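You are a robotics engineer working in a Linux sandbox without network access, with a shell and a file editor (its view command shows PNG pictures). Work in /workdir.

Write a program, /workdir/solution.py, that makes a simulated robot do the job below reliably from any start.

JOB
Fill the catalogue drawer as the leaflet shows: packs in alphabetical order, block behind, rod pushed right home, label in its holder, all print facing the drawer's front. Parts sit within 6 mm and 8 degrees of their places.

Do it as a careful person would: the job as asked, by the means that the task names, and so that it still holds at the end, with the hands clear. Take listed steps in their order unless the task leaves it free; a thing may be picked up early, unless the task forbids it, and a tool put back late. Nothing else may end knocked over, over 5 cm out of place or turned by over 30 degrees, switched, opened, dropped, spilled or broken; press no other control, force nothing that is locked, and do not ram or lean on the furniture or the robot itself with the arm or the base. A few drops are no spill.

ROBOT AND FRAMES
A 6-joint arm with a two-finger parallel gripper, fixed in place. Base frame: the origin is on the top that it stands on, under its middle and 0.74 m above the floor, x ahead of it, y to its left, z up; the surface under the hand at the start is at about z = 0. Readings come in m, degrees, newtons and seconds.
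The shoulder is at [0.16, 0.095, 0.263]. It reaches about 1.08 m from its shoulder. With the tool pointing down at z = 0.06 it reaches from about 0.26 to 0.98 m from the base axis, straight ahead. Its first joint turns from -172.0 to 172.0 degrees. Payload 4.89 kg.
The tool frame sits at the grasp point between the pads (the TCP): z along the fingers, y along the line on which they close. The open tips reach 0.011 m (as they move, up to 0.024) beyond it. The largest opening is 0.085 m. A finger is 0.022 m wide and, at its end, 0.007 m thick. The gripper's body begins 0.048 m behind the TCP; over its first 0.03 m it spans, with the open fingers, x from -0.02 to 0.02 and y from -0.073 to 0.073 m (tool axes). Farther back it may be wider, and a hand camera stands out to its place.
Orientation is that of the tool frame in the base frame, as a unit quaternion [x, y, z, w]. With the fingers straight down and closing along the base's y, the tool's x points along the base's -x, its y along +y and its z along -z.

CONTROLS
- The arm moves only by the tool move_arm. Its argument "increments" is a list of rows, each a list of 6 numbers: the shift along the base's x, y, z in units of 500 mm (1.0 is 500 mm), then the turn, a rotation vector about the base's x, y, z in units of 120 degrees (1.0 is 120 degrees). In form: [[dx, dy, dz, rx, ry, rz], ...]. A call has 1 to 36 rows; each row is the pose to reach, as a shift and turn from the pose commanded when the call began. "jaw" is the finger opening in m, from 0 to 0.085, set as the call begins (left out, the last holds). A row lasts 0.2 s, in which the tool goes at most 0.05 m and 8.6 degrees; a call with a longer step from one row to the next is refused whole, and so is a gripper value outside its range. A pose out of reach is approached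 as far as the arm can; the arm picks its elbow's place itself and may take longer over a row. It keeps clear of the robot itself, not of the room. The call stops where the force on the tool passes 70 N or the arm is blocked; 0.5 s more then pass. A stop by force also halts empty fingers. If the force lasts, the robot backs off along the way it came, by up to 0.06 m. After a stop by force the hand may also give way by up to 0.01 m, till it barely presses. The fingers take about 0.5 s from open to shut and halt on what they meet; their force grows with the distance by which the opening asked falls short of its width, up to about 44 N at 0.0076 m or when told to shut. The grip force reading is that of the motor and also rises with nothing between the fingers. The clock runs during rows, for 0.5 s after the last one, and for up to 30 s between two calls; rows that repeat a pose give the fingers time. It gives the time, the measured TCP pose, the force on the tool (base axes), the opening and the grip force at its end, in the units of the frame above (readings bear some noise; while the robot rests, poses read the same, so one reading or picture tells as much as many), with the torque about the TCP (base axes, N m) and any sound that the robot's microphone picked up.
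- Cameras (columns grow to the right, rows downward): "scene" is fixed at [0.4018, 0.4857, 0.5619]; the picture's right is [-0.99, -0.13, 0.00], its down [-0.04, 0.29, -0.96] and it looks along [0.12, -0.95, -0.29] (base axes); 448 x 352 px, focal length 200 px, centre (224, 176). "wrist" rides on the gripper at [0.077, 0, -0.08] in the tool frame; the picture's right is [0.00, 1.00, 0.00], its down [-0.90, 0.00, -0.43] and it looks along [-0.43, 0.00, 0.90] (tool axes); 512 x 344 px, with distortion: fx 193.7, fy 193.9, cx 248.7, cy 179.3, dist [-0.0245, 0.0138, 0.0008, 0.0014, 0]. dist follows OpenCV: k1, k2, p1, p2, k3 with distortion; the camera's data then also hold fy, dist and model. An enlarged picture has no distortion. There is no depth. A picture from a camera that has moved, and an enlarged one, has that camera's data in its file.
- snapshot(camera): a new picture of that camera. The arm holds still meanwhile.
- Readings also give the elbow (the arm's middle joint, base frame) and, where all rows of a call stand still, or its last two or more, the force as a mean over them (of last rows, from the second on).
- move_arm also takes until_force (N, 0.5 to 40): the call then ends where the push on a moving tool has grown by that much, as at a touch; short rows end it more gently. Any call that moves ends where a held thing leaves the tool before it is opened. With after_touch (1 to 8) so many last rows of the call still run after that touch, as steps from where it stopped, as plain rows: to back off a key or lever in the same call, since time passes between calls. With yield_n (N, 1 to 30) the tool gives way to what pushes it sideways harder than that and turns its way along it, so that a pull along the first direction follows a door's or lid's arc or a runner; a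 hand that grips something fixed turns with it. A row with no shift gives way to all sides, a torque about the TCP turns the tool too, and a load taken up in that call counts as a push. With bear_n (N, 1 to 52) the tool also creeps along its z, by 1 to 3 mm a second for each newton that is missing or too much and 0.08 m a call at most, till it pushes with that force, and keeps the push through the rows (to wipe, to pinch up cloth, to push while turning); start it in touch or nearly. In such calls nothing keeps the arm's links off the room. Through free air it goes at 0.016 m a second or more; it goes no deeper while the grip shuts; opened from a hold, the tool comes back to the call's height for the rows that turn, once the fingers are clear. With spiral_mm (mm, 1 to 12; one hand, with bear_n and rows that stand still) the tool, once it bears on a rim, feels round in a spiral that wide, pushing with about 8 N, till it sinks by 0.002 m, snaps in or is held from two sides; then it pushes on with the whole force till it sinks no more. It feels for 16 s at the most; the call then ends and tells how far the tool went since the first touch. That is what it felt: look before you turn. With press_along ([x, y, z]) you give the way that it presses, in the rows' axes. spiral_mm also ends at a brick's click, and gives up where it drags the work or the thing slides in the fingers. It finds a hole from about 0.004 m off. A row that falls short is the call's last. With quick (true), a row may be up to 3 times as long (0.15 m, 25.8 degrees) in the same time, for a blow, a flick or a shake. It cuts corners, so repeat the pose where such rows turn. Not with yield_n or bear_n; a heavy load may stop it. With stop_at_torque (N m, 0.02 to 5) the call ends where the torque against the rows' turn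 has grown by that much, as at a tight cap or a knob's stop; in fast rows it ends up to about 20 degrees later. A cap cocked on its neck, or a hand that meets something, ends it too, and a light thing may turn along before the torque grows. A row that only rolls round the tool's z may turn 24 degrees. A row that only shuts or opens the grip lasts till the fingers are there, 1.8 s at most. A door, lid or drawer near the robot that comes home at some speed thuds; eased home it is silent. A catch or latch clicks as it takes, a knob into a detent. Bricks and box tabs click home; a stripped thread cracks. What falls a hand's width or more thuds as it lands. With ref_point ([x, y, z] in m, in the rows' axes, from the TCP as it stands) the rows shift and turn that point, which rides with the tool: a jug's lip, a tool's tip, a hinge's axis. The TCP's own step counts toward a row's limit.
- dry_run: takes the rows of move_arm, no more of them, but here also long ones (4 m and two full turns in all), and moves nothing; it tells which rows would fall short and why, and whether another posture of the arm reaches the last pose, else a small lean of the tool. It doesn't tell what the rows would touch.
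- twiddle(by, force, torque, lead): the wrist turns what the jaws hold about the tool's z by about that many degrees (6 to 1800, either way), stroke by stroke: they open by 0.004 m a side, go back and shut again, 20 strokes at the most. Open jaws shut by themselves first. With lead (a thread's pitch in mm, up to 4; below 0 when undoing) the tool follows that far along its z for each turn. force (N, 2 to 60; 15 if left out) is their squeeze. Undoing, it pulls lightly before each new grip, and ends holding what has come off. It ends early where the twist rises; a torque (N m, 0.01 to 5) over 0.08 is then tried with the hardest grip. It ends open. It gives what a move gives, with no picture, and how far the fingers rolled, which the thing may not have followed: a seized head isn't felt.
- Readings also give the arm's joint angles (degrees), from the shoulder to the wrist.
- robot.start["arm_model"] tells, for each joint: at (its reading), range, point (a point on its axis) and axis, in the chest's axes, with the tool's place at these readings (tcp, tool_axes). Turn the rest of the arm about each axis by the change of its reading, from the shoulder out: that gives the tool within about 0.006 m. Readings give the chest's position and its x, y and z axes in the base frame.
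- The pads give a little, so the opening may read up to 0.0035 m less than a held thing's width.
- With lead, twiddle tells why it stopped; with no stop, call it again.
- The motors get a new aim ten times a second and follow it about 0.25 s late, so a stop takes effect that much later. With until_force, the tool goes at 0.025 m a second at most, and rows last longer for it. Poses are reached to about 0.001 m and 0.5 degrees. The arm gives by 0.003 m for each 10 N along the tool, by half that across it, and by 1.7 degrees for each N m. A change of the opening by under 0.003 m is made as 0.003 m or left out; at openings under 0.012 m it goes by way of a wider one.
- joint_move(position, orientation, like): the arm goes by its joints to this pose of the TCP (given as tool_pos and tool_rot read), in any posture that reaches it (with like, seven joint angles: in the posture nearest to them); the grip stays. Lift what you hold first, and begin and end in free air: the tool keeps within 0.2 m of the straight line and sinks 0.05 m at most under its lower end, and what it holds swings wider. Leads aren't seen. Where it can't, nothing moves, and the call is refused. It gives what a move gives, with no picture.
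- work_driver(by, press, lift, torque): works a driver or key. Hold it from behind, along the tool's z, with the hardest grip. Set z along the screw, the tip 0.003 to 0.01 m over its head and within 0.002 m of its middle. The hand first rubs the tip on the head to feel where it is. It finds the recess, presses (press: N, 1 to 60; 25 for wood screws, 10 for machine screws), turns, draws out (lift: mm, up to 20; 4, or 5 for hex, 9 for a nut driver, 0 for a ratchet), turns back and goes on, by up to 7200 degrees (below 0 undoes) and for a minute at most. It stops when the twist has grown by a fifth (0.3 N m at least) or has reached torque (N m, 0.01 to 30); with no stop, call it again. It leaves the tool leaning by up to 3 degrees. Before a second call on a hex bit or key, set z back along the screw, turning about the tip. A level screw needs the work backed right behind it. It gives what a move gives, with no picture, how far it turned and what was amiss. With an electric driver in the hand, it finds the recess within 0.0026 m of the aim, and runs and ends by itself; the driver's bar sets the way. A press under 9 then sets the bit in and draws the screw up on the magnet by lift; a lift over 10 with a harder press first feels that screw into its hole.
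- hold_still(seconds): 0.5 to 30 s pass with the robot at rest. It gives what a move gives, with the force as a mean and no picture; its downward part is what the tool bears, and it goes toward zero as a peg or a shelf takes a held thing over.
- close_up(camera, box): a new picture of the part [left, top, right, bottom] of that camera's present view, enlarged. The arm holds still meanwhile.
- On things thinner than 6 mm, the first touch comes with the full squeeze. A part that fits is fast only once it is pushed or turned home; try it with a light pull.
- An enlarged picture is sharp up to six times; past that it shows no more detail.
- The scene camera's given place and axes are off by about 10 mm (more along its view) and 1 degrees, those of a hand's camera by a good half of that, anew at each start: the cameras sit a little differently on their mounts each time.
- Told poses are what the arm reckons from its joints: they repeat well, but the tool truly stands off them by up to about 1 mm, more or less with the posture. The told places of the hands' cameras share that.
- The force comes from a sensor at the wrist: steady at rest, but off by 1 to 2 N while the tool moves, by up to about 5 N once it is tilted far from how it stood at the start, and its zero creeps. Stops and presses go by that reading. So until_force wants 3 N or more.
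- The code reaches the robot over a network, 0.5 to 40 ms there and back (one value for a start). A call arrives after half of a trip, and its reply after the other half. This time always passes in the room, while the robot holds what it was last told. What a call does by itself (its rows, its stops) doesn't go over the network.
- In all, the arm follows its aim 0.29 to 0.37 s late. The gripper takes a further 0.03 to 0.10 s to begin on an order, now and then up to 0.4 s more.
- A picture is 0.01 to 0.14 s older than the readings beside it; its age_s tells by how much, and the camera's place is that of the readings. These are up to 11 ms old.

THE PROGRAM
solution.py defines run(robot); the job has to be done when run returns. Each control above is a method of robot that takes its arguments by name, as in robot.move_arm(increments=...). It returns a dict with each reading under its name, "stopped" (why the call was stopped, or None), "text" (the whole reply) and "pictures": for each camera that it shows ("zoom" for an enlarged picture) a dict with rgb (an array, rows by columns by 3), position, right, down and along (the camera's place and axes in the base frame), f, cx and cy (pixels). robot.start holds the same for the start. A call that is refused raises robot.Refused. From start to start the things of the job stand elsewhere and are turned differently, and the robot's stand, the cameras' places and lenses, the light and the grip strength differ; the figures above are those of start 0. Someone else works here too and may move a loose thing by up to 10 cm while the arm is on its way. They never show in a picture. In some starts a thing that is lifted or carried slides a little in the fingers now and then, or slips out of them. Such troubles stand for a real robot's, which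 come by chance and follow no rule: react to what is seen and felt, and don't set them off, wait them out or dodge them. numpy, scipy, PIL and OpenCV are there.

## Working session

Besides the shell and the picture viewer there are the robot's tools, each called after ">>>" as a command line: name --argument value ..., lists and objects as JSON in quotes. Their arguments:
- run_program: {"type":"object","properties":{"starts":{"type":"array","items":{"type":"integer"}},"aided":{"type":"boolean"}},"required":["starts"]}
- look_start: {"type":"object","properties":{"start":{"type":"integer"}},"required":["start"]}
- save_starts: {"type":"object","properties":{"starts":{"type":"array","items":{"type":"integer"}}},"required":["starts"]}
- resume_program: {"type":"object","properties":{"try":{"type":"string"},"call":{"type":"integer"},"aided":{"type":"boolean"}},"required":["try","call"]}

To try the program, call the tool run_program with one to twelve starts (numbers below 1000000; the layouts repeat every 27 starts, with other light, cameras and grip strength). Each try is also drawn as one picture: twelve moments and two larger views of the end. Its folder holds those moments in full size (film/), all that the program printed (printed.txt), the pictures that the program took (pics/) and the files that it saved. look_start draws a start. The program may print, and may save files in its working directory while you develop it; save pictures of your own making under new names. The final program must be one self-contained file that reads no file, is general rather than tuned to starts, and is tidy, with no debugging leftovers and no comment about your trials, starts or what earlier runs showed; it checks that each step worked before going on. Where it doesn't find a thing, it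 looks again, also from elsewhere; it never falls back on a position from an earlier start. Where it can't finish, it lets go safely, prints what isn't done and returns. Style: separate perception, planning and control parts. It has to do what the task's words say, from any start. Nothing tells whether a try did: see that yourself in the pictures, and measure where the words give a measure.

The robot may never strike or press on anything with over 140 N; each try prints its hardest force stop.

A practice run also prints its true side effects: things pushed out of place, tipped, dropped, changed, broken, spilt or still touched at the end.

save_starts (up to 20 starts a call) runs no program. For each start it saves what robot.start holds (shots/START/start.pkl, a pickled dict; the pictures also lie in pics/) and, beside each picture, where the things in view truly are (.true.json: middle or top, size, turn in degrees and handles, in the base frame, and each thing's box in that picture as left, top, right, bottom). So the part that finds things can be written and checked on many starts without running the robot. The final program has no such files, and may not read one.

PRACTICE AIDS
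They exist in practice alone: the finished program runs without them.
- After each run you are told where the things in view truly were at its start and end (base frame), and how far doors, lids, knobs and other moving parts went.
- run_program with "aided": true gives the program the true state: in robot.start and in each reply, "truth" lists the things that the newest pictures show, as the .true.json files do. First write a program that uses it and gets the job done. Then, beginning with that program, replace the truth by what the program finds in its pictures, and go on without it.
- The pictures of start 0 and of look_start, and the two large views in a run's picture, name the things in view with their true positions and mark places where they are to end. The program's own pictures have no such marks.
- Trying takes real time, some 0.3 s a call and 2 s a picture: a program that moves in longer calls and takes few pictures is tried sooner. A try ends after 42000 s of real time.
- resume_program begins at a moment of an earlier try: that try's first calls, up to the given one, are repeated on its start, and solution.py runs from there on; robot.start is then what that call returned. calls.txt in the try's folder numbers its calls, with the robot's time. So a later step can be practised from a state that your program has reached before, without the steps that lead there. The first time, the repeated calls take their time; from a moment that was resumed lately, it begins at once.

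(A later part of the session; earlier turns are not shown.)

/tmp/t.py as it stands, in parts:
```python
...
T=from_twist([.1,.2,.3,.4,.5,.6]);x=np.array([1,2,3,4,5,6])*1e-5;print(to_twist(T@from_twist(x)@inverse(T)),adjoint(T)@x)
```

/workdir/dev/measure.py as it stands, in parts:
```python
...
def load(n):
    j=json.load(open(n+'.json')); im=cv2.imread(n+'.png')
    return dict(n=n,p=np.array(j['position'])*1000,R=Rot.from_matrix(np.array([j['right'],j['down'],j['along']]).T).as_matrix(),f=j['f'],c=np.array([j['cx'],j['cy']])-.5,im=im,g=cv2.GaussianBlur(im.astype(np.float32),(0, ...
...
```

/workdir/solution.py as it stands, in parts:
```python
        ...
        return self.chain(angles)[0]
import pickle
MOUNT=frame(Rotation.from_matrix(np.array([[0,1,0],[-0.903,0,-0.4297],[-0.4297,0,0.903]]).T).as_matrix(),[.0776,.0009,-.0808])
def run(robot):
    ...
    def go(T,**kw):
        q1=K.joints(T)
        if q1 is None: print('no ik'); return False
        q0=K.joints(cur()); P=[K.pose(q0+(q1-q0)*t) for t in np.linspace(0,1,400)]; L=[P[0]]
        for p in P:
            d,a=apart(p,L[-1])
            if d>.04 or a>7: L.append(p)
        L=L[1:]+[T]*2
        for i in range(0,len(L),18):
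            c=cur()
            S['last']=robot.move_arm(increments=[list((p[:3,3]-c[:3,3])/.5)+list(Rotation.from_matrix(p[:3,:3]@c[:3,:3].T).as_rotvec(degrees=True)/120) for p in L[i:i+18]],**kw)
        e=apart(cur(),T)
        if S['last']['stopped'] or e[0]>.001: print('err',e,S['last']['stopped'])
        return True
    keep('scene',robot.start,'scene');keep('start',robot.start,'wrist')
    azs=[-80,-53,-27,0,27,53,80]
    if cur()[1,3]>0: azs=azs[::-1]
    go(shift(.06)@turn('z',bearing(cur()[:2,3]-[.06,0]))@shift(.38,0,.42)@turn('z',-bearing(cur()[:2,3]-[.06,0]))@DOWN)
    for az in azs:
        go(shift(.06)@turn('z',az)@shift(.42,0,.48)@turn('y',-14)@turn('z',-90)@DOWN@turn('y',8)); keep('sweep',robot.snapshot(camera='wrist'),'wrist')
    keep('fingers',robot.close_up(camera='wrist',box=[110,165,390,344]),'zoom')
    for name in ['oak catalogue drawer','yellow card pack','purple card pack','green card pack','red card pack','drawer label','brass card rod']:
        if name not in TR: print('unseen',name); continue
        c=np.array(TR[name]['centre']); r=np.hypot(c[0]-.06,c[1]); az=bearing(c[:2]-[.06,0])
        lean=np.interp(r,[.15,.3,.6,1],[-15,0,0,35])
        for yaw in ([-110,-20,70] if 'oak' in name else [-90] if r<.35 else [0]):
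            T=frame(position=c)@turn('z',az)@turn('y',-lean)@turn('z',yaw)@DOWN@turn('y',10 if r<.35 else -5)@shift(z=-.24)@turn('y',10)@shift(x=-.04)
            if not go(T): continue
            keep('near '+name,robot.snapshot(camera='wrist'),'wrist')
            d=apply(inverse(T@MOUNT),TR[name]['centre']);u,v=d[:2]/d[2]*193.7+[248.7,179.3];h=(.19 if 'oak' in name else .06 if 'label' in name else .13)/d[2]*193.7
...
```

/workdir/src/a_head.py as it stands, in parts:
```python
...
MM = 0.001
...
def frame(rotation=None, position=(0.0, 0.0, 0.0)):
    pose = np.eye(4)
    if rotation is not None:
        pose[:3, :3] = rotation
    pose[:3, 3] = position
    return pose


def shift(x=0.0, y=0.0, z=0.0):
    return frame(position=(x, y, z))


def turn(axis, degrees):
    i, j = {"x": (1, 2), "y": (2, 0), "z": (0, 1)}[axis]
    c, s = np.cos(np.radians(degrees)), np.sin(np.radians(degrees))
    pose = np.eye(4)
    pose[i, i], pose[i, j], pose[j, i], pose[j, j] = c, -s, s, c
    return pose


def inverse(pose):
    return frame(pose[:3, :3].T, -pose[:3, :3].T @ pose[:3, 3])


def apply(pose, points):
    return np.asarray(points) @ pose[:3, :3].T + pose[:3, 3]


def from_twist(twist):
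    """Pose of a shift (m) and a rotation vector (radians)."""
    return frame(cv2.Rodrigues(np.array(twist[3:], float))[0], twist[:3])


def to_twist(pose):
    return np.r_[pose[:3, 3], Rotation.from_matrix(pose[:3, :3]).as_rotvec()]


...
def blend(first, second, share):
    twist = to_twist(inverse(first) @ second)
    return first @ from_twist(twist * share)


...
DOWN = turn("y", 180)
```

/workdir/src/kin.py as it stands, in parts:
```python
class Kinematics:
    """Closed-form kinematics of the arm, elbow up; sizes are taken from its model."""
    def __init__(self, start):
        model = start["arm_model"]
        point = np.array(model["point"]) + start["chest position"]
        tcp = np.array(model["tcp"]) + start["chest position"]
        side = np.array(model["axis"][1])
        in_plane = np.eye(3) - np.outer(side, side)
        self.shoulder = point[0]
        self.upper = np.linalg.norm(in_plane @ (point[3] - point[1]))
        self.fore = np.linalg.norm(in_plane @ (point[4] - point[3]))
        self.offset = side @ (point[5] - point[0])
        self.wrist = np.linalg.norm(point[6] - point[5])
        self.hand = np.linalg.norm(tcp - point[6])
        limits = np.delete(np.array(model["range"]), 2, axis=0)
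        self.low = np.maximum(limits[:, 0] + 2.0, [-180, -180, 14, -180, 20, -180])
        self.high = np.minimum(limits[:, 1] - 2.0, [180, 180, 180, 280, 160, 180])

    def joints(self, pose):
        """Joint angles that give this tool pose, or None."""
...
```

```bash
cd /workdir; python3 - <<'E'
s=open('src/kin.py').read()
s=s.replace('np.linalg.norm(point[6] - point[5])','abs((tcp - point[5]) @ model["axis"][5])').replace('np.linalg.norm(tcp - point[6])','abs((tcp - point[5]) @ model["axis"][6])')
open('src/kin.py','w').write(s)
t=open('solution.py').read(); open('dev/collect.py','w').write(t[t.index('import pickle'):])
E
cat src/a_head.py src/kin.py - > solution.py <<'E'
def run(robot):
    np.set_printoptions(precision=2,suppress=True,linewidth=200)
    K=Kinematics(robot.start); S=dict(last=robot.start)
    cur=lambda: frame(Rotation.from_quat(S['last']['tool_rot']).as_matrix(),S['last']['tool_pos'])
    S['cmd']=cur()
    def rep(tag):
        c=cur();T=S['cmd'];l=S['last']
        print(tag,(c[:3,3]-T[:3,3])*1000,Rotation.from_matrix(c[:3,:3]@T[:3,:3].T).as_rotvec(degrees=True),l['force'],l['finger_gap'],l['grasp_force'],l['clock'],l['stopped'] or '')
    def go(T,n,tag,rest=0,**kw):
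        c=S['cmd'];L=[blend(c,T,(k+1)/n) for k in range(n)]+[T]*rest
        S['last']=robot.move_arm(increments=[list((p[:3,3]-c[:3,3])/.5)+list(Rotation.from_matrix(p[:3,:3]@c[:3,:3].T).as_rotvec(degrees=True)/120) for p in L],**kw);S['cmd']=T;rep(tag)
    def hold(): S['last']=robot.hold_still(seconds=.5);rep('  hold')
    go(shift(.5,-.1,.15)@turn('z',40)@DOWN@turn('x',10),8,'fast');hold();hold()
    print(K.joints(cur()),S['last']['joint angles'])
    go(shift(.5,-.1,.05)@DOWN,8,'fast');hold()
    for k in range(4): go(shift(.0003)@S['cmd'],1,'x+.3')
    for k in range(4): go(shift(0,.0003)@S['cmd'],1,'y+.3')
    for k in range(4): go(shift(0,-.0003)@S['cmd'],1,'y-.3')
    for k in range(3): go(S['cmd']@turn('z',.2),1,'rz')
    for k in range(3): go(S['cmd']@turn('z',-.2),1,'rz-')
    for g in (.085,.04,.024,.005,0):
        go(S['cmd'],3,'jaw',jaw=g)
        go(shift(.5,-.1,.005)@DOWN,24,'touch',until_force=3);print(S['last']['tool_pos']);hold()
        if g==0: print(S['last']['text'])
        S['cmd']=cur()
        go(shift(.5,-.1,.035)@DOWN,3,'up',2)
    for g in (.003,.006,.010,.013,.016,.013): go(S['cmd'],1,'jaw %g'%g,jaw=g)
E
```

```text
(no output)
```

>>> run_program --starts '[0]' --aided true

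```text
start 0: the program ran to its end; ended at 66 s after 49 calls; force stops 0; side effects: none; picture: runs/008_start0/film.png
truly, at the start (base frame, m): oak catalogue drawer middle [0.544, -0.336, 0.048], turned -92.0 degrees; red card pack middle [0.288, -0.414, 0.046], turned -53.0 degrees; yellow card pack middle [0.765, -0.104, 0.046], turned 139.0 degrees; green card pack middle [0.744, -0.415, 0.046], turned -21.0 degrees; blue card pack middle [0.766, -0.223, 0.046], turned 147.0 degrees; purple card pack middle [0.955, -0.332, 0.046], turned -156.0 degrees; follower block middle [0.779, -0.309, 0.048], turned 177.0 degrees; brass card rod middle [0.254, -0.103, 0.02], turned -85.0 degrees; drawer label middle [0.151, -0.313, 0.022], turned -149.0 degrees; catalogue leaflet middle [0.567, -0.581, 0.133], turned 176.0 degrees; rod rest middle [0.254, -0.103, 0.012], turned -175.0 degrees
truly, at the end (base frame, m): oak catalogue drawer middle [0.544, -0.336, 0.048], turned -92.0 degrees; red card pack middle [0.288, -0.414, 0.046], turned -53.0 degrees; yellow card pack middle [0.765, -0.104, 0.046], turned 139.0 degrees; green card pack middle [0.744, -0.415, 0.046], turned -21.0 degrees; blue card pack middle [0.766, -0.223, 0.046], turned 147.0 degrees; purple card pack middle [0.955, -0.332, 0.046], turned -156.0 degrees; follower block middle [0.779, -0.309, 0.048], turned 177.0 degrees; brass card rod middle [0.254, -0.103, 0.02], turned -85.0 degrees; drawer label middle [0.151, -0.313, 0.022], turned -149.0 degrees; rod rest middle [0.254, -0.103, 0.012], turned -175.0 degrees; slotted label stand middle [0.151, -0.313, 0.007], turned -149.0 degrees
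s far along as the tool got
[0.5001, -0.1003, 0.0226]
  hold [ 0.1 -0.3 17.6] [0.11 0.34 0.  ] [0.1, 0.1, 0.5] 0.0403 0.1 37.2 
up [0.  0.1 0. ] [ 0.23 -0.23  0.  ] [0.0, -0.2, -0.2] 0.0403 0.0 38.8 
jaw [ 0.   0.1 -0.1] [ 0.23 -0.23  0.  ] [0.1, -0.1, -0.1] 0.0243 0.1 40.3 
touch [ 0.  -0.1 18.9] [ 0.23 -0.11  0.  ] [0.2, 0.4, 0.8] 0.0243 0.1 43.0 stopped in row 11: the force on the tool changed by as much as was asked; the commanded pose now lies on the row's line, as far along as the tool got
[0.5, -0.1001, 0.0239]
  hold [ 0.  -0.1 18.9] [ 0.23 -0.23  0.  ] [0.4, 0.5, 0.5] 0.0243 0.1 44.0 
up [-0.1  0.1  0.3] [-0.46  0.34 -0.  ] [0.3, 0.0, -0.5] 0.0243 0.1 45.6 
jaw [-0.1  0.1  0.2] [-0.46  0.34 -0.  ] [0.4, 0.2, -0.3] 0.0048 0.0 47.1 
touch [ 0.   0.1 19.3] [-0.34  0.34 -0.  ] [0.1, -0.1, 0.3] 0.0048 0.0 49.8 stopped in row 11: the force on the tool changed by as much as was asked; the commanded pose now lies on the row's line, as far along as the tool got
[0.5, -0.0999, 0.0243]
  hold [-0.1  0.1 19.3] [-0.46  0.34 -0.  ] [0.0, -0.1, 0.1] 0.0048 0.0 50.8 
up [-0.2  0.6 -0.4] [ 0.23 -0.23  0.  ] [-0.1, 0.0, -0.2] 0.0048 0.0 52.4 
jaw [-0.2  0.6 -0.4] [ 0.23 -0.23  0.  ] [0.1, 0.0, -0.2] 0.0 35.4 53.8 
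touch [-0.3  0.3 19.1] [ 0.23 -0.11  0.  ] [0.1, 0.0, 0.5] 0.0 35.2 56.5 stopped in row 11: the force on the tool changed by as much as was asked; the commanded pose now lies on the row's line, as far along as the tool got
[0.4997, -0.0997, 0.0241]
  hold [-0.3  0.3 19.1] [ 0.23 -0.23  0.  ] [0.1, -0.1, 0.5] 0.0 35.6 57.5 
clock: 57.5
tool_pos: [0.4997, -0.0997, 0.0241]
tool_rot: [0.0, 1.0, 0.002, 0.002]
force: [0.1, -0.1, 0.5]
mean force: [0.17, -0.09, 0.58]
moment: [0.0, 0.01, 0.01]
finger_gap: 0.0
grasp_force: 35.6
joint angles: [-30.2, 28.5, 0.0, 132.6, 161.1, 89.7, -30.2]
elbow: [0.239, -0.096, 0.637]
chest position: [0.0002, 0.0001, 0.263]
chest axes: [[1.0, 0.0, 0.0], [0.0, 1.0, 0.0], [0.0, 0.0, 1.0]]
up [-0.1 -0.7  0. ] [ 0.23 -0.23  0.  ] [0.1, 0.1, -0.3] 0.0 36.0 59.2 
jaw 0.003 [-0.1 -0.7 -0.1] [ 0.23 -0.23  0.  ] [0.2, 0.0, -0.3] 0.0019 0.0 60.2 
jaw 0.006 [-0.1 -0.7 -0.1] [ 0.23 -0.23  0.  ] [0.1, 0.0, -0.4] 0.0061 0.0 61.2 
jaw 0.01 [-0.1 -0.7 -0.2] [ 0.23 -0.23  0.  ] [0.3, 0.1, -0.2] 0.0099 0.0 62.1 
jaw 0.013 [-0.1 -0.6 -0.2] [ 0.23 -0.23  0.  ] [0.2, 0.1, -0.5] 0.0128 0.0 63.5 
jaw 0.016 [-0.1 -0.6 -0.2] [ 0.23 -0.23  0.  ] [0.1, -0.1, -0.4] 0.016 0.1 65.0 
jaw 0.013 [-0.1 -0.6 -0.3] [ 0.23 -0.23  0.  ] [0.1, 0.1, -0.3] 0.0128 0.1 66.5
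```

```bash
cd /workdir; cat $(ls -d runs/*/ | tail -1)printed.txt | head -36
```

```text
fast [ 0.2  0.1 -0.2] [-0.24 -0.01 -0.23] [-0.2, -0.2, 0.6] 0.0851 0.0 2.2 
  hold [ 0.2 -0.1 -0.1] [-0.13  0.02 -0.34] [-0.3, -0.1, 0.5] 0.0851 0.1 3.3 
  hold [ 0.2 -0.1 -0.1] [-0.13  0.02 -0.34] [-0.4, 0.1, 0.4] 0.0851 0.1 4.3 
[-27.92   8.14 134.52 151.95  93.92 -67.91] [-27.9, 8.2, 0.0, 134.5, 151.9, 93.9, -68.0]
fast [ 0.1  0.5 -0.1] [-0.23 -0.23 -0.11] [0.0, 0.0, 0.1] 0.0851 0.0 6.5 
  hold [ 0.   0.5 -0.1] [-0.23 -0.23 -0.  ] [0.0, -0.1, 0.2] 0.0851 0.0 7.5 
x+.3 [-0.3  0.5 -0.1] [-0.23 -0.23 -0.  ] [0.1, 0.0, 0.4] 0.0851 0.0 8.3 
x+.3 [-0.6  0.5 -0.1] [-0.23 -0.23 -0.  ] [0.1, -0.4, 0.3] 0.0851 0.1 9.2 
x+.3 [ 0.2  0.3 -0.2] [-0.23 -0.23 -0.  ] [-0.1, 0.0, 0.1] 0.0851 0.0 10.0 
x+.3 [-0.2  0.3 -0.2] [-0.23 -0.23 -0.  ] [0.1, -0.2, 0.1] 0.0851 0.0 10.9 
y+.3 [-0.2  0.  -0.2] [-0.23 -0.23 -0.  ] [-0.1, 0.0, 0.2] 0.0851 0.0 11.7 
y+.3 [-0.2 -0.3 -0.2] [-0.23 -0.23 -0.  ] [0.1, -0.2, 0.2] 0.0851 0.1 12.5 
y+.3 [-0.2 -0.6 -0.2] [-0.23 -0.23 -0.  ] [-0.1, -0.2, 0.3] 0.0851 0.0 13.4 
y+.3 [-0.2  0.5 -0.1] [-0.23 -0.23 -0.  ] [-0.2, 0.1, 0.1] 0.0851 0.1 14.2 
y-.3 [-0.1 -0.2  0. ] [-0.23 -0.23 -0.  ] [-0.3, 0.2, 0.2] 0.0851 0.1 15.1 
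y-.3 [-0.1  0.1  0. ] [-0.23 -0.23 -0.  ] [-0.2, 0.3, 0.3] 0.0851 0.0 15.9 
y-.3 [-0.1  0.4  0. ] [-0.23 -0.23 -0.  ] [-0.1, 0.2, 0.2] 0.0851 0.1 16.7 
y-.3 [-0.1  0.7  0. ] [-0.23 -0.23 -0.  ] [-0.1, 0.2, 0.1] 0.0851 0.1 17.6 
rz [-0.1  0.7  0. ] [-0.23 -0.23  0.2 ] [-0.2, 0.1, 0.1] 0.0851 0.1 18.4 
rz [ 0.1 -0.3 -0.3] [-0.23 -0.23 -0.06] [0.2, 0.0, 0.2] 0.0851 0.1 19.2 
rz [ 0.  -0.3 -0.4] [-0.23 -0.23  0.14] [0.2, 0.1, 0.1] 0.0851 0.1 20.1 
rz- [ 0.  -0.4 -0.4] [-0.23 -0.23 -0.06] [0.1, 0.3, 0.1] 0.0851 0.1 20.9 
rz- [ 0.  -0.4 -0.4] [-0.23 -0.23 -0.26] [0.3, 0.1, 0.1] 0.0851 0.0 21.8 
rz- [ 0.  -0.3 -0.4] [-0.23 -0.23 -0.  ] [0.2, 0.1, 0.0] 0.0851 0.1 22.6 
jaw [ 0.  -0.3 -0.4] [-0.23 -0.23 -0.  ] [0.1, 0.2, 0.1] 0.0851 0.0 23.8 
touch [0.2 0.2 5.9] [-0.11 -0.11 -0.  ] [0.6, -0.2, 1.3] 0.0851 0.1 28.9 stopped in row 23: the force on the tool changed by as much as was asked; the commanded pose now lies on the row's line, as far along as the tool got
[0.5002, -0.0998, 0.0109]
  hold [0.2 0.2 6. ] [-0.23 -0.23 -0.  ] [0.7, -0.2, 1.2] 0.0851 0.4 30.0 
up [ 0.2 -0.7 -0.3] [0.11 0.34 0.  ] [-0.2, -0.2, -0.3] 0.0851 0.0 31.6 
jaw [ 0.2 -0.7 -0.4] [0.23 0.34 0.  ] [0.0, -0.2, -0.3] 0.0403 0.0 33.2 
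touch [ 0.1 -0.3 17.6] [0.11 0.34 0.  ] [0.2, -0.1, 0.7] 0.0403 0.1 36.2 stopped in row 12: the force on the tool changed by as much as was asked; the commanded pose now lies on the row's line, as far along as the tool got
[0.5001, -0.1003, 0.0226]
  hold [ 0.1 -0.3 17.6] [0.11 0.34 0.  ] [0.1, 0.1, 0.5] 0.0403 0.1 37.2 
up [0.  0.1 0. ] [ 0.23 -0.23  0.  ] [0.0, -0.2, -0.2] 0.0403 0.0 38.8 
jaw [ 0.   0.1 -0.1] [ 0.23 -0.23  0.  ] [0.1, -0.1, -0.1] 0.0243 0.1 40.3 
touch [ 0.  -0.1 18.9] [ 0.23 -0.11  0.  ] [0.2, 0.4, 0.8] 0.0243 0.1 43.0 stopped in row 11: the force on the tool changed by as much as was asked; the commanded pose now lies on the row's line, as far along as the tool got
```

```bash
cd /workdir; cat > dev/showdata.py <<'E'
import pickle,sys,cv2,numpy as np
d=pickle.load(open(sys.argv[1]+'/data.pkl','rb'))
T=[cv2.resize(x['pic']['rgb'],(448,301)) for x in d if not x['tag'].startswith(('near','s t','scene','start'))]
T+=[T[0]*0]*(-len(T)%4)
cv2.imwrite('pics/m.png',np.vstack([np.hstack(T[i:i+4]) for i in range(0,len(T),4)])[...,::-1])
E
python3 dev/showdata.py runs/007_start0
```

```text
(no output)
```

View /workdir/pics/m.png

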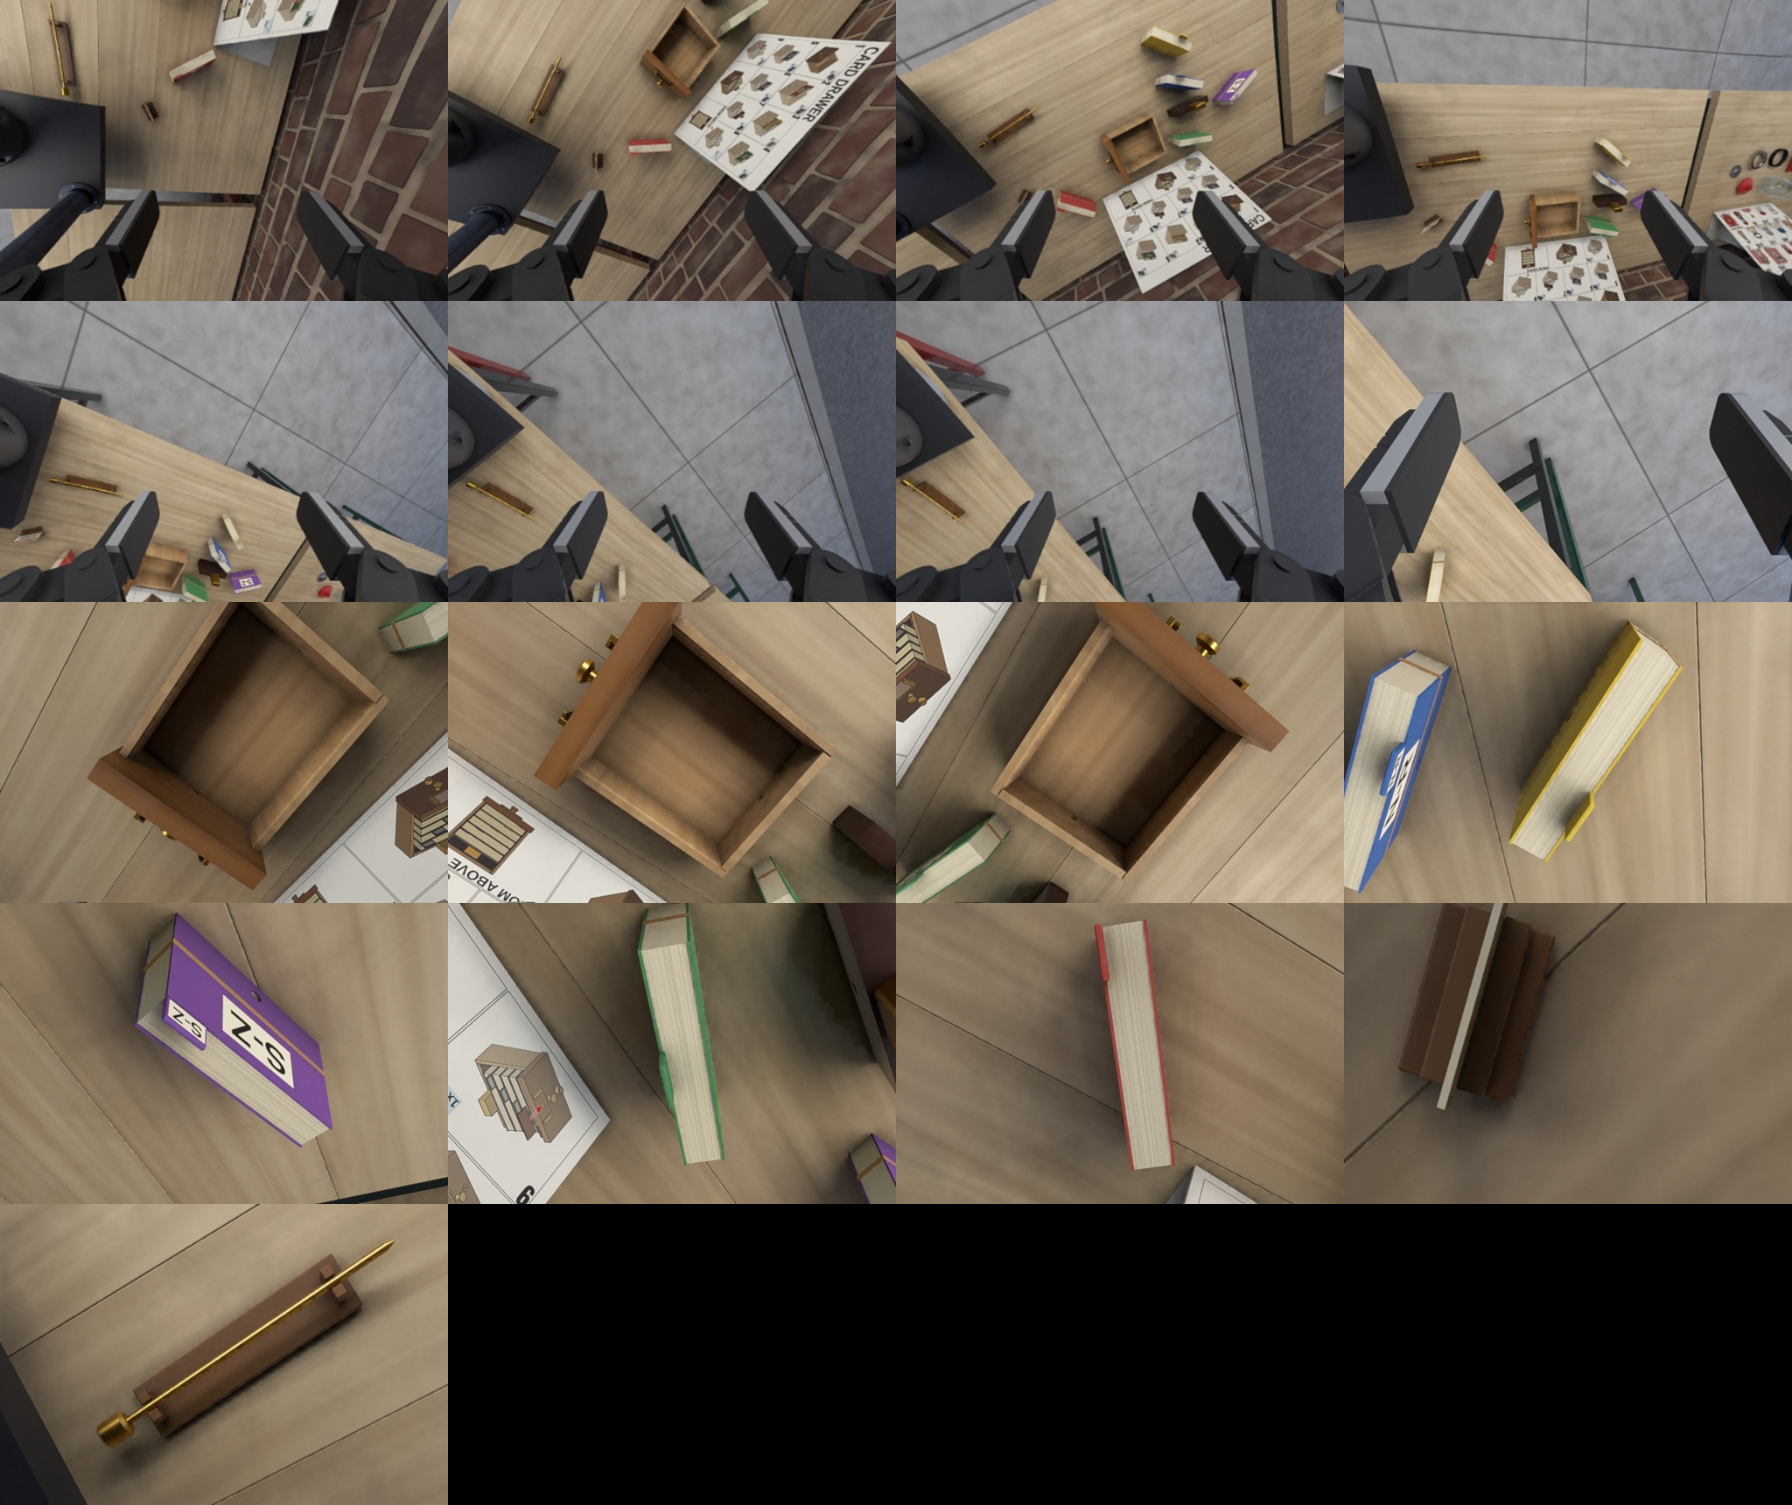

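```bash
cd /workdir; sed -i "s/shift(.42,0,.48)@turn('y',-14)/shift(.46,0,.46)@turn('y',-9)/; s/azs=\[-80,-53,-27,0,27,53,80\]/azs=[-78,-52,-26,0,26,52,78]/; s/e\[0\]>.001/e[0]>.003/; s/'oak catalogue drawer','yellow card pack','purple card pack','green card pack'/'oak catalogue drawer','yellow card pack','purple card pack','follower block'/; s/box=\[110,165,390,344\]/box=[95,170,405,344]/" dev/collect.py; cat src/a_head.py src/kin.py dev/collect.py > solution.py
```

```text
(no output)
```

>>> run_program --starts '[1,2,3,4,5,7,8,10,12,14,17,21]' --aided true

```text
start 1: the program ran to its end; ended at 48 s after 45 calls; force stops 0; side effects: none; picture: runs/009_start1/film.png
truly, at the start (base frame, m): oak catalogue drawer middle [0.293, 0.511, 0.048], turned 8.0 degrees; red card pack middle [0.317, 0.22, 0.046], turned -64.0 degrees; yellow card pack middle [0.197, 0.859, 0.046], turned -7.0 degrees; green card pack middle [0.409, 0.775, 0.046], turned -78.0 degrees; blue card pack middle [0.106, 0.659, 0.046], turned -111.0 degrees; purple card pack middle [0.327, 0.892, 0.046], turned -97.0 degrees; follower block middle [0.271, 0.741, 0.048], turned -85.0 degrees; brass card rod middle [0.173, 0.178, 0.02], turned -34.0 degrees
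truly, at the end (base frame, m): oak catalogue drawer middle [0.293, 0.511, 0.048], turned 8.0 degrees; red card pack middle [0.317, 0.22, 0.046], turned -64.0 degrees; yellow card pack middle [0.197, 0.859, 0.046], turned -7.0 degrees; green card pack middle [0.409, 0.775, 0.046], turned -78.0 degrees; blue card pack middle [0.106, 0.659, 0.046], turned -111.0 degrees; purple card pack middle [0.327, 0.892, 0.046], turned -97.0 degrees; follower block middle [0.271, 0.741, 0.048], turned -85.0 degrees; brass card rod middle [0.173, 0.178, 0.02], turned -34.0 degrees; drawer label middle [0.497, 0.12, 0.022], turned -89.0 degrees; rod rest middle [0.173, 0.178, 0.012], turned -124.0 degrees; slotted label stand middle [0.497, 0.12, 0.007], turned -89.0 degrees; catalogue leaflet middle [0.576, 0.387, 0.133], turned -84.0 degrees
err (np.float64(0.05728126455456237), np.float64(0.22918281247557193)) None

start 2: the program crashed; ended at 47 s after 41 calls; force stops 0; side effects: none; picture: runs/009_start2/film.png
truly, at the start (base frame, m): oak catalogue drawer middle [0.547, -0.306, 0.048], turned 124.0 degrees; red card pack middle [0.351, -0.339, 0.046], turned -123.0 degrees; yellow card pack middle [0.898, -0.101, 0.046], turned -121.0 degrees; green card pack middle [0.833, -0.442, 0.046], turned 10.0 degrees; blue card pack middle [0.782, -0.228, 0.046], turned 163.0 degrees; purple card pack middle [0.913, -0.356, 0.046], turned -155.0 degrees; follower block middle [0.755, -0.328, 0.048], turned -137.0 degrees; brass card rod middle [0.38, -0.117, 0.02], turned -62.0 degrees; drawer label middle [0.106, -0.279, 0.022], turned 162.0 degrees; rod rest middle [0.379, -0.118, 0.012], turned -152.0 degrees
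truly, at the end (base frame, m): oak catalogue drawer middle [0.547, -0.306, 0.048], turned 124.0 degrees; red card pack middle [0.351, -0.339, 0.046], turned -123.0 degrees; yellow card pack middle [0.898, -0.101, 0.046], turned -121.0 degrees; green card pack middle [0.833, -0.442, 0.046], turned 10.0 degrees; blue card pack middle [0.782, -0.228, 0.046], turned 163.0 degrees; purple card pack middle [0.913, -0.356, 0.046], turned -155.0 degrees; follower block middle [0.755, -0.328, 0.048], turned -137.0 degrees; brass card rod middle [0.38, -0.117, 0.02], turned -62.0 degrees; drawer label middle [0.106, -0.279, 0.022], turned 162.0 degrees; slotted label stand middle [0.106, -0.279, 0.007], turned 162.0 degrees; rod rest middle [0.379, -0.118, 0.012], turned -152.0 degrees
Traceback (most recent call last):
  File "solution.py", line 186, in run
    if not go(T): continue
           ~~^^^
  File "solution.py", line 169, in go
    S['last']=robot.move_arm(increments=[list((p[:3,3]-c[:3,3])/.5)+list(Rotation.from_matrix(p[:3,:3]@c[:3,:3].T).as_rotvec(degrees=True)/120) for p in L[i:i+18]],**kw)
              ~~~~~~~~~~~~~~^^^^^^^^^^^^^^^^^^^^^^^^^^^^^^^^^^^^^^^^^^^^^^^^^^^^^^^^^^^^^^^^^^^^^^^^^^^^^^^^^^^^^^^^^^^^^^^^^^^^^^^^^^^^^^^^^^^^^^^^^^^^^^^^^^^^^^^^^^^^^
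Refused: row 1 steps farther than a row can; nothing moved

start 3: the program ran to its end; ended at 44 s after 43 calls; force stops 0; side effects: none; picture: runs/009_start3/film.png
truly, at the start (base frame, m): oak catalogue drawer middle [0.552, -0.314, 0.048], turned 23.0 degrees; red card pack middle [0.322, -0.293, 0.046], turned -135.0 degrees; yellow card pack middle [0.893, -0.103, 0.046], turned -149.0 degrees; green card pack middle [0.748, -0.428, 0.046], turned 21.0 degrees; blue card pack middle [0.669, -0.117, 0.046], turned 122.0 degrees; purple card pack middle [0.924, -0.442, 0.046], turned 76.0 degrees; follower block middle [0.794, -0.241, 0.048], turned 179.0 degrees; brass card rod middle [0.37, -0.124, 0.02], turned -99.0 degrees; drawer label middle [0.218, -0.274, 0.022], turned -173.0 degrees
truly, at the end (base frame, m): oak catalogue drawer middle [0.552, -0.314, 0.048], turned 23.0 degrees; red card pack middle [0.322, -0.293, 0.046], turned -135.0 degrees; yellow card pack middle [0.893, -0.103, 0.046], turned -149.0 degrees; green card pack middle [0.748, -0.428, 0.046], turned 21.0 degrees; blue card pack middle [0.669, -0.117, 0.046], turned 122.0 degrees; purple card pack middle [0.924, -0.442, 0.046], turned 76.0 degrees; follower block middle [0.794, -0.241, 0.048], turned 179.0 degrees; brass card rod middle [0.37, -0.124, 0.02], turned -99.0 degrees; drawer label middle [0.218, -0.274, 0.022], turned -173.0 degrees; rod rest middle [0.37, -0.124, 0.012], turned 171.0 degrees; slotted label stand middle [0.218, -0.274, 0.007], turned -173.0 degrees
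err (np.float64(0.008945206833464624), np.float64(6.302606558916421)) None

start 4: the program ran to its end; ended at 44 s after 44 calls; force stops 0; side effects: none; picture: runs/009_start4/film.png
truly, at the start (base frame, m): oak catalogue drawer middle [0.178, 0.38, 0.048], turned 82.0 degrees; red card pack middle [0.35, 0.226, 0.046], turned -60.0 degrees; yellow card pack middle [0.156, 0.778, 0.046], turned 119.0 degrees; green card pack middle [0.327, 0.681, 0.046], turned -89.0 degrees; blue card pack middle [0.048, 0.563, 0.046], turned -139.0 degrees; purple card pack middle [0.376, 0.702, 0.046], turned -95.0 degrees; follower block middle [0.254, 0.609, 0.048], turned -65.0 degrees; brass card rod middle [0.217, 0.135, 0.02], turned -12.0 degrees; drawer label middle [0.328, 0.104, 0.022], turned -87.0 degrees
truly, at the end (base frame, m): oak catalogue drawer middle [0.178, 0.38, 0.048], turned 82.0 degrees; red card pack middle [0.35, 0.226, 0.046], turned -60.0 degrees; yellow card pack middle [0.156, 0.778, 0.046], turned 119.0 degrees; green card pack middle [0.327, 0.681, 0.046], turned -89.0 degrees; blue card pack middle [0.048, 0.563, 0.046], turned -139.0 degrees; purple card pack middle [0.376, 0.702, 0.046], turned -95.0 degrees; follower block middle [0.254, 0.609, 0.048], turned -65.0 degrees; brass card rod middle [0.217, 0.135, 0.02], turned -12.0 degrees; drawer label middle [0.328, 0.104, 0.022], turned -87.0 degrees; slotted label stand middle [0.328, 0.104, 0.007], turned -87.0 degrees; rod rest middle [0.216, 0.135, 0.012], turned -102.0 degrees; catalogue leaflet middle [0.551, 0.428, 0.133], turned -82.0 degrees
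err (np.float64(0.02244221503275562), np.float64(0.11459152082900122)) None

start 5: the program ran to its end; ended at 47 s after 45 calls; force stops 0; side effects: none; picture: runs/009_start5/film.png
truly, at the start (base frame, m): oak catalogue drawer middle [0.33, 0.431, 0.048], turned 92.0 degrees; red card pack middle [0.268, 0.101, 0.046], turned -82.0 degrees; yellow card pack middle [0.23, 0.744, 0.046], turned 92.0 degrees; green card pack middle [0.4, 0.654, 0.046], turned -101.0 degrees; blue card pack middle [0.22, 0.558, 0.046], turned 165.0 degrees; purple card pack middle [0.281, 0.826, 0.046], turned 90.0 degrees; follower block middle [0.323, 0.611, 0.048], turned -83.0 degrees; brass card rod middle [0.154, 0.182, 0.02], turned -38.0 degrees; drawer label middle [0.476, 0.1, 0.022], turned -72.0 degrees; rod rest middle [0.154, 0.181, 0.012], turned -128.0 degrees
truly, at the end (base frame, m): oak catalogue drawer middle [0.33, 0.431, 0.048], turned 92.0 degrees; red card pack middle [0.268, 0.101, 0.046], turned -82.0 degrees; yellow card pack middle [0.23, 0.744, 0.046], turned 92.0 degrees; green card pack middle [0.4, 0.654, 0.046], turned -101.0 degrees; blue card pack middle [0.22, 0.558, 0.046], turned 165.0 degrees; purple card pack middle [0.281, 0.826, 0.046], turned 90.0 degrees; follower block middle [0.323, 0.611, 0.048], turned -83.0 degrees; brass card rod middle [0.154, 0.182, 0.02], turned -38.0 degrees; drawer label middle [0.476, 0.1, 0.022], turned -72.0 degrees; rod rest middle [0.154, 0.181, 0.012], turned -128.0 degrees; slotted label stand middle [0.476, 0.1, 0.007], turned -72.0 degrees
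err (np.float64(0.027716871361492246), np.float64(0.28069028706444177)) None

start 7: the program ran to its end; ended at 47 s after 44 calls; force stops 0; side effects: none; picture: runs/009_start7/film.png
truly, at the start (base frame, m): oak catalogue drawer middle [0.349, 0.441, 0.048], turned 69.0 degrees; red card pack middle [0.366, 0.258, 0.046], turned -158.0 degrees; yellow card pack middle [0.176, 0.914, 0.046], turned 127.0 degrees; green card pack middle [0.409, 0.701, 0.046], turned -55.0 degrees; blue card pack middle [0.163, 0.617, 0.046], turned 92.0 degrees; purple card pack middle [0.317, 0.876, 0.046], turned -118.0 degrees; follower block middle [0.23, 0.698, 0.048], turned 81.0 degrees; brass card rod middle [0.239, 0.171, 0.02], turned -9.0 degrees; drawer label middle [0.463, 0.189, 0.022], turned -82.0 degrees; catalogue leaflet middle [0.609, 0.467, 0.133], turned -90.0 degrees; slotted label stand middle [0.463, 0.189, 0.007], turned -82.0 degrees
truly, at the end (base frame, m): oak catalogue drawer middle [0.349, 0.441, 0.048], turned 69.0 degrees; red card pack middle [0.366, 0.258, 0.046], turned -158.0 degrees; yellow card pack middle [0.176, 0.914, 0.046], turned 127.0 degrees; green card pack middle [0.409, 0.701, 0.046], turned -55.0 degrees; blue card pack middle [0.163, 0.617, 0.046], turned 92.0 degrees; purple card pack middle [0.317, 0.876, 0.046], turned -118.0 degrees; follower block middle [0.23, 0.698, 0.048], turned 81.0 degrees; brass card rod middle [0.239, 0.171, 0.02], turned -9.0 degrees; drawer label middle [0.463, 0.189, 0.022], turned -82.0 degrees; rod rest middle [0.239, 0.171, 0.012], turned -99.0 degrees; slotted label stand middle [0.463, 0.189, 0.007], turned -82.0 degrees

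start 8: the program ran to its end; ended at 43 s after 43 calls; force stops 0; side effects: none; picture: runs/009_start8/film.png
truly, at the start (base frame, m): oak catalogue drawer middle [0.57, -0.305, 0.048], turned -153.0 degrees; red card pack middle [0.261, -0.336, 0.046], turned -85.0 degrees; yellow card pack middle [0.801, -0.155, 0.046], turned 170.0 degrees; green card pack middle [0.776, -0.409, 0.046], turned -5.0 degrees; blue card pack middle [0.727, -0.098, 0.046], turned -177.0 degrees; purple card pack middle [0.924, -0.263, 0.046], turned 88.0 degrees; follower block middle [0.809, -0.294, 0.048], turned 145.0 degrees; brass card rod middle [0.208, -0.181, 0.02], turned -120.0 degrees; drawer label middle [0.142, -0.288, 0.022], turned 166.0 degrees
truly, at the end (base frame, m): oak catalogue drawer middle [0.57, -0.305, 0.048], turned -153.0 degrees; red card pack middle [0.261, -0.336, 0.046], turned -85.0 degrees; yellow card pack middle [0.801, -0.155, 0.046], turned 170.0 degrees; green card pack middle [0.776, -0.409, 0.046], turned -5.0 degrees; blue card pack middle [0.727, -0.098, 0.046], turned -177.0 degrees; purple card pack middle [0.924, -0.263, 0.046], turned 88.0 degrees; follower block middle [0.809, -0.294, 0.048], turned 145.0 degrees; brass card rod middle [0.208, -0.181, 0.02], turned -120.0 degrees; drawer label middle [0.142, -0.288, 0.022], turned 166.0 degrees; slotted label stand middle [0.142, -0.288, 0.007], turned 166.0 degrees; rod rest middle [0.207, -0.18, 0.012], turned 150.0 degrees
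err (np.float64(0.07382054315500093), np.float64(43.41595859261693)) None

start 10: the program ran to its end; ended at 44 s after 44 calls; force stops 0; side effects: none; picture: runs/009_start10/film.png
truly, at the start (base frame, m): oak catalogue drawer middle [0.218, 0.546, 0.048], turned 54.0 degrees; red card pack middle [0.363, 0.322, 0.046], turned -34.0 degrees; yellow card pack middle [0.056, 0.863, 0.046], turned -71.0 degrees; green card pack middle [0.343, 0.743, 0.046], turned -57.0 degrees; blue card pack middle [0.045, 0.695, 0.046], turned -82.0 degrees; purple card pack middle [0.207, 0.952, 0.046], turned 156.0 degrees; follower block middle [0.149, 0.782, 0.048], turned -115.0 degrees; brass card rod middle [0.135, 0.22, 0.02], turned 7.0 degrees; drawer label middle [0.394, 0.226, 0.022], turned -110.0 degrees
truly, at the end (base frame, m): oak catalogue drawer middle [0.218, 0.546, 0.048], turned 54.0 degrees; red card pack middle [0.363, 0.322, 0.046], turned -34.0 degrees; yellow card pack middle [0.056, 0.863, 0.046], turned -71.0 degrees; green card pack middle [0.343, 0.743, 0.046], turned -57.0 degrees; blue card pack middle [0.045, 0.695, 0.046], turned -82.0 degrees; purple card pack middle [0.207, 0.952, 0.046], turned 156.0 degrees; follower block middle [0.149, 0.782, 0.048], turned -115.0 degrees; brass card rod middle [0.135, 0.22, 0.02], turned 7.0 degrees; drawer label middle [0.394, 0.226, 0.022], turned -110.0 degrees; rod rest middle [0.135, 0.22, 0.012], turned -83.0 degrees; slotted label stand middle [0.394, 0.226, 0.007], turned -110.0 degrees
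err (np.float64(0.05647777651457469), np.float64(0.11459152082900119)) None

start 12: the program ran to its end; ended at 45 s after 44 calls; force stops 0; side effects: none; picture: runs/009_start12/film.png
truly, at the start (base frame, m): oak catalogue drawer middle [0.445, 0.037, 0.048], turned -102.0 degrees; red card pack middle [0.329, -0.151, 0.046], turned -108.0 degrees; yellow card pack middle [0.549, 0.373, 0.046], turned -165.0 degrees; green card pack middle [0.728, 0.065, 0.046], turned -112.0 degrees; blue card pack middle [0.576, 0.285, 0.046], turned -126.0 degrees; purple card pack middle [0.752, 0.291, 0.046], turned 142.0 degrees; follower block middle [0.643, 0.178, 0.048], turned -42.0 degrees; brass card rod middle [0.199, -0.13, 0.005], turned -36.0 degrees; drawer label middle [0.172, -0.284, 0.022], turned -116.0 degrees
truly, at the end (base frame, m): oak catalogue drawer middle [0.445, 0.037, 0.048], turned -102.0 degrees; red card pack middle [0.329, -0.151, 0.046], turned -108.0 degrees; yellow card pack middle [0.549, 0.373, 0.046], turned -165.0 degrees; green card pack middle [0.728, 0.065, 0.046], turned -112.0 degrees; blue card pack middle [0.576, 0.285, 0.046], turned -126.0 degrees; purple card pack middle [0.752, 0.291, 0.046], turned 142.0 degrees; follower block middle [0.643, 0.178, 0.048], turned -42.0 degrees; brass card rod middle [0.199, -0.13, 0.005], turned -36.0 degrees; drawer label middle [0.172, -0.284, 0.022], turned -116.0 degrees; slotted label stand middle [0.172, -0.284, 0.007], turned -116.0 degrees; rod rest middle [0.163, -0.092, 0.012], turned -135.0 degrees
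err (np.float64(0.06350045915218348), np.float64(11.330843995665225)) None

start 14: the program ran to its end; ended at 47 s after 45 calls; force stops 0; side effects: none; picture: runs/009_start14/film.png
truly, at the start (base frame, m): oak catalogue drawer middle [0.335, 0.225, 0.048], turned 101.0 degrees; red card pack middle [0.388, -0.005, 0.046], turned -65.0 degrees; yellow card pack middle [0.178, 0.654, 0.046], turned 118.0 degrees; green card pack middle [0.409, 0.463, 0.046], turned -97.0 degrees; blue card pack middle [0.128, 0.399, 0.046], turned 157.0 degrees; purple card pack middle [0.332, 0.621, 0.046], turned -99.0 degrees; follower block middle [0.227, 0.461, 0.048], turned -90.0 degrees; brass card rod middle [0.216, -0.067, 0.02], turned -33.0 degrees; catalogue leaflet middle [0.576, 0.193, 0.133], turned -94.0 degrees
truly, at the end (base frame, m): oak catalogue drawer middle [0.335, 0.225, 0.048], turned 101.0 degrees; red card pack middle [0.388, -0.005, 0.046], turned -65.0 degrees; yellow card pack middle [0.178, 0.654, 0.046], turned 118.0 degrees; green card pack middle [0.409, 0.463, 0.046], turned -97.0 degrees; blue card pack middle [0.128, 0.399, 0.046], turned 157.0 degrees; purple card pack middle [0.332, 0.621, 0.046], turned -99.0 degrees; follower block middle [0.227, 0.461, 0.048], turned -90.0 degrees; brass card rod middle [0.216, -0.067, 0.02], turned -33.0 degrees; drawer label middle [0.26, -0.197, 0.022], turned -78.0 degrees; slotted label stand middle [0.26, -0.197, 0.007], turned -78.0 degrees; rod rest middle [0.216, -0.067, 0.012], turned -123.0 degrees

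start 17: the program ran to its end; ended at 48 s after 45 calls; force stops 0; side effects: none; picture: runs/009_start17/film.png
truly, at the start (base frame, m): oak catalogue drawer middle [0.526, -0.225, 0.048], turned 149.0 degrees; red card pack middle [0.339, -0.411, 0.046], turned 9.0 degrees; yellow card pack middle [0.881, -0.141, 0.046], turned -44.0 degrees; green card pack middle [0.681, -0.408, 0.046], turned -3.0 degrees; blue card pack middle [0.734, -0.234, 0.046], turned 174.0 degrees; purple card pack middle [0.839, -0.393, 0.046], turned 156.0 degrees; follower block middle [0.753, -0.303, 0.048], turned -6.0 degrees; brass card rod middle [0.179, -0.223, 0.005], turned 91.0 degrees; drawer label middle [0.165, -0.292, 0.022], turned -150.0 degrees; slotted label stand middle [0.165, -0.292, 0.007], turned -150.0 degrees; catalogue leaflet middle [0.553, -0.581, 0.133], turned -177.0 degrees; rod rest middle [0.25, -0.18, 0.012], turned 180.0 degrees
truly, at the end (base frame, m): oak catalogue drawer middle [0.526, -0.225, 0.048], turned 149.0 degrees; red card pack middle [0.339, -0.411, 0.046], turned 9.0 degrees; yellow card pack middle [0.881, -0.141, 0.046], turned -44.0 degrees; green card pack middle [0.681, -0.408, 0.046], turned -3.0 degrees; blue card pack middle [0.734, -0.234, 0.046], turned 174.0 degrees; purple card pack middle [0.839, -0.393, 0.046], turned 156.0 degrees; follower block middle [0.753, -0.303, 0.048], turned -6.0 degrees; brass card rod middle [0.179, -0.223, 0.005], turned 91.0 degrees; drawer label middle [0.165, -0.292, 0.022], turned -150.0 degrees; slotted label stand middle [0.165, -0.292, 0.007], turned -150.0 degrees; rod rest middle [0.25, -0.18, 0.012], turned 180.0 degrees
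err (np.float64(0.06171441688346165), np.float64(29.400782357539253)) None
err (np.float64(0.09112085196526697), np.float64(22.7347876419118)) None

start 21: the program ran to its end; ended at 42 s after 43 calls; force stops 0; side effects: none; picture: runs/009_start21/film.png
truly, at the start (base frame, m): oak catalogue drawer middle [0.559, -0.244, 0.048], turned -32.0 degrees; red card pack middle [0.232, -0.483, 0.046], turned -168.0 degrees; yellow card pack middle [0.863, -0.209, 0.046], turned -154.0 degrees; green card pack middle [0.789, -0.383, 0.046], turned 176.0 degrees; blue card pack middle [0.737, -0.131, 0.046], turned -58.0 degrees; purple card pack middle [0.929, -0.386, 0.046], turned 154.0 degrees; follower block middle [0.801, -0.297, 0.048], turned 178.0 degrees; brass card rod middle [0.236, -0.271, 0.005], turned -115.0 degrees; drawer label middle [0.157, -0.4, 0.022], turned -177.0 degrees
truly, at the end (base frame, m): oak catalogue drawer middle [0.559, -0.244, 0.048], turned -32.0 degrees; red card pack middle [0.232, -0.483, 0.046], turned -168.0 degrees; yellow card pack middle [0.863, -0.209, 0.046], turned -154.0 degrees; green card pack middle [0.789, -0.383, 0.046], turned 176.0 degrees; blue card pack middle [0.737, -0.131, 0.046], turned -58.0 degrees; purple card pack middle [0.929, -0.386, 0.046], turned 154.0 degrees; follower block middle [0.801, -0.297, 0.048], turned 178.0 degrees; brass card rod middle [0.236, -0.271, 0.005], turned -115.0 degrees; drawer label middle [0.157, -0.4, 0.022], turned -177.0 degrees; slotted label stand middle [0.157, -0.4, 0.007], turned -177.0 degrees; rod rest middle [0.25, -0.18, 0.012], turned 180.0 degrees
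```

```bash
cd /workdir; cat > dev/fing.py <<'E'
exec(open('src/a_head.py').read())
import pickle
d=pickle.load(open('runs/007_start0/data.pkl','rb'))
x=[x for x in d if x['tag']=='fingers'][0];p=x['pic']
MOUNT=np.mean([to_twist(inverse(y['tool'])@frame(Rotation.from_matrix(np.array([y['pic'][k] for k in('right','down','along')]).T).as_matrix(),y['pic']['position'])) for y in d[1:]],0);print(MOUNT,from_twist(MOUNT))
print(np.std([to_twist(inverse(y['tool'])@frame(Rotation.from_matrix(np.array([y['pic'][k] for k in('right','down','along')]).T).as_matrix(),y['pic']['position'])) for y in d[1:]],0))
E=from_twist(MOUNT)@from_twist([-.0067,.0028,.0136,*np.radians([-.1,-.33,-.06])])
im=cv2.resize((255*(p['rgb']/255.)**.6).astype('u1'),None,fx=3,fy=3,interpolation=cv2.INTER_CUBIC)
def pr(P):
    c=apply(inverse(E),np.array(P)*MM);return tuple((3*(c[:2]/c[2]*p['f']+[p['cx'],p['cy']])).astype(int))
for s in(-1,1):
    for y in(42.55,49):
        Q=[pr([a,s*y,b]) for a,b in((11,11),(-11,11),(-11,-26.5),(11,-26.5))]
        cv2.polylines(im,[np.array(Q)],True,(0,255,0),1,cv2.LINE_AA)
cv2.imwrite('pics/m.png',im[...,::-1])
E
python3 dev/fing.py
```

```text
[ 7.76198396e-02  8.74395367e-04 -8.08571995e-02 -3.48353525e-01
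 -3.47856374e-01  1.54222741e+00] [[ 4.48879822e-04 -9.03081227e-01 -4.29469552e-01  7.76198396e-02]
 [ 9.99999875e-01  3.10463818e-04  3.92357781e-04  8.74395367e-04]
 [-2.20996189e-04 -4.29469675e-01  9.03081253e-01 -8.08571995e-02]
 [ 0.00000000e+00  0.00000000e+00  0.00000000e+00  1.00000000e+00]]
[0.00016256 0.00013048 0.0001684  0.00140649 0.00110101 0.00069884]
```

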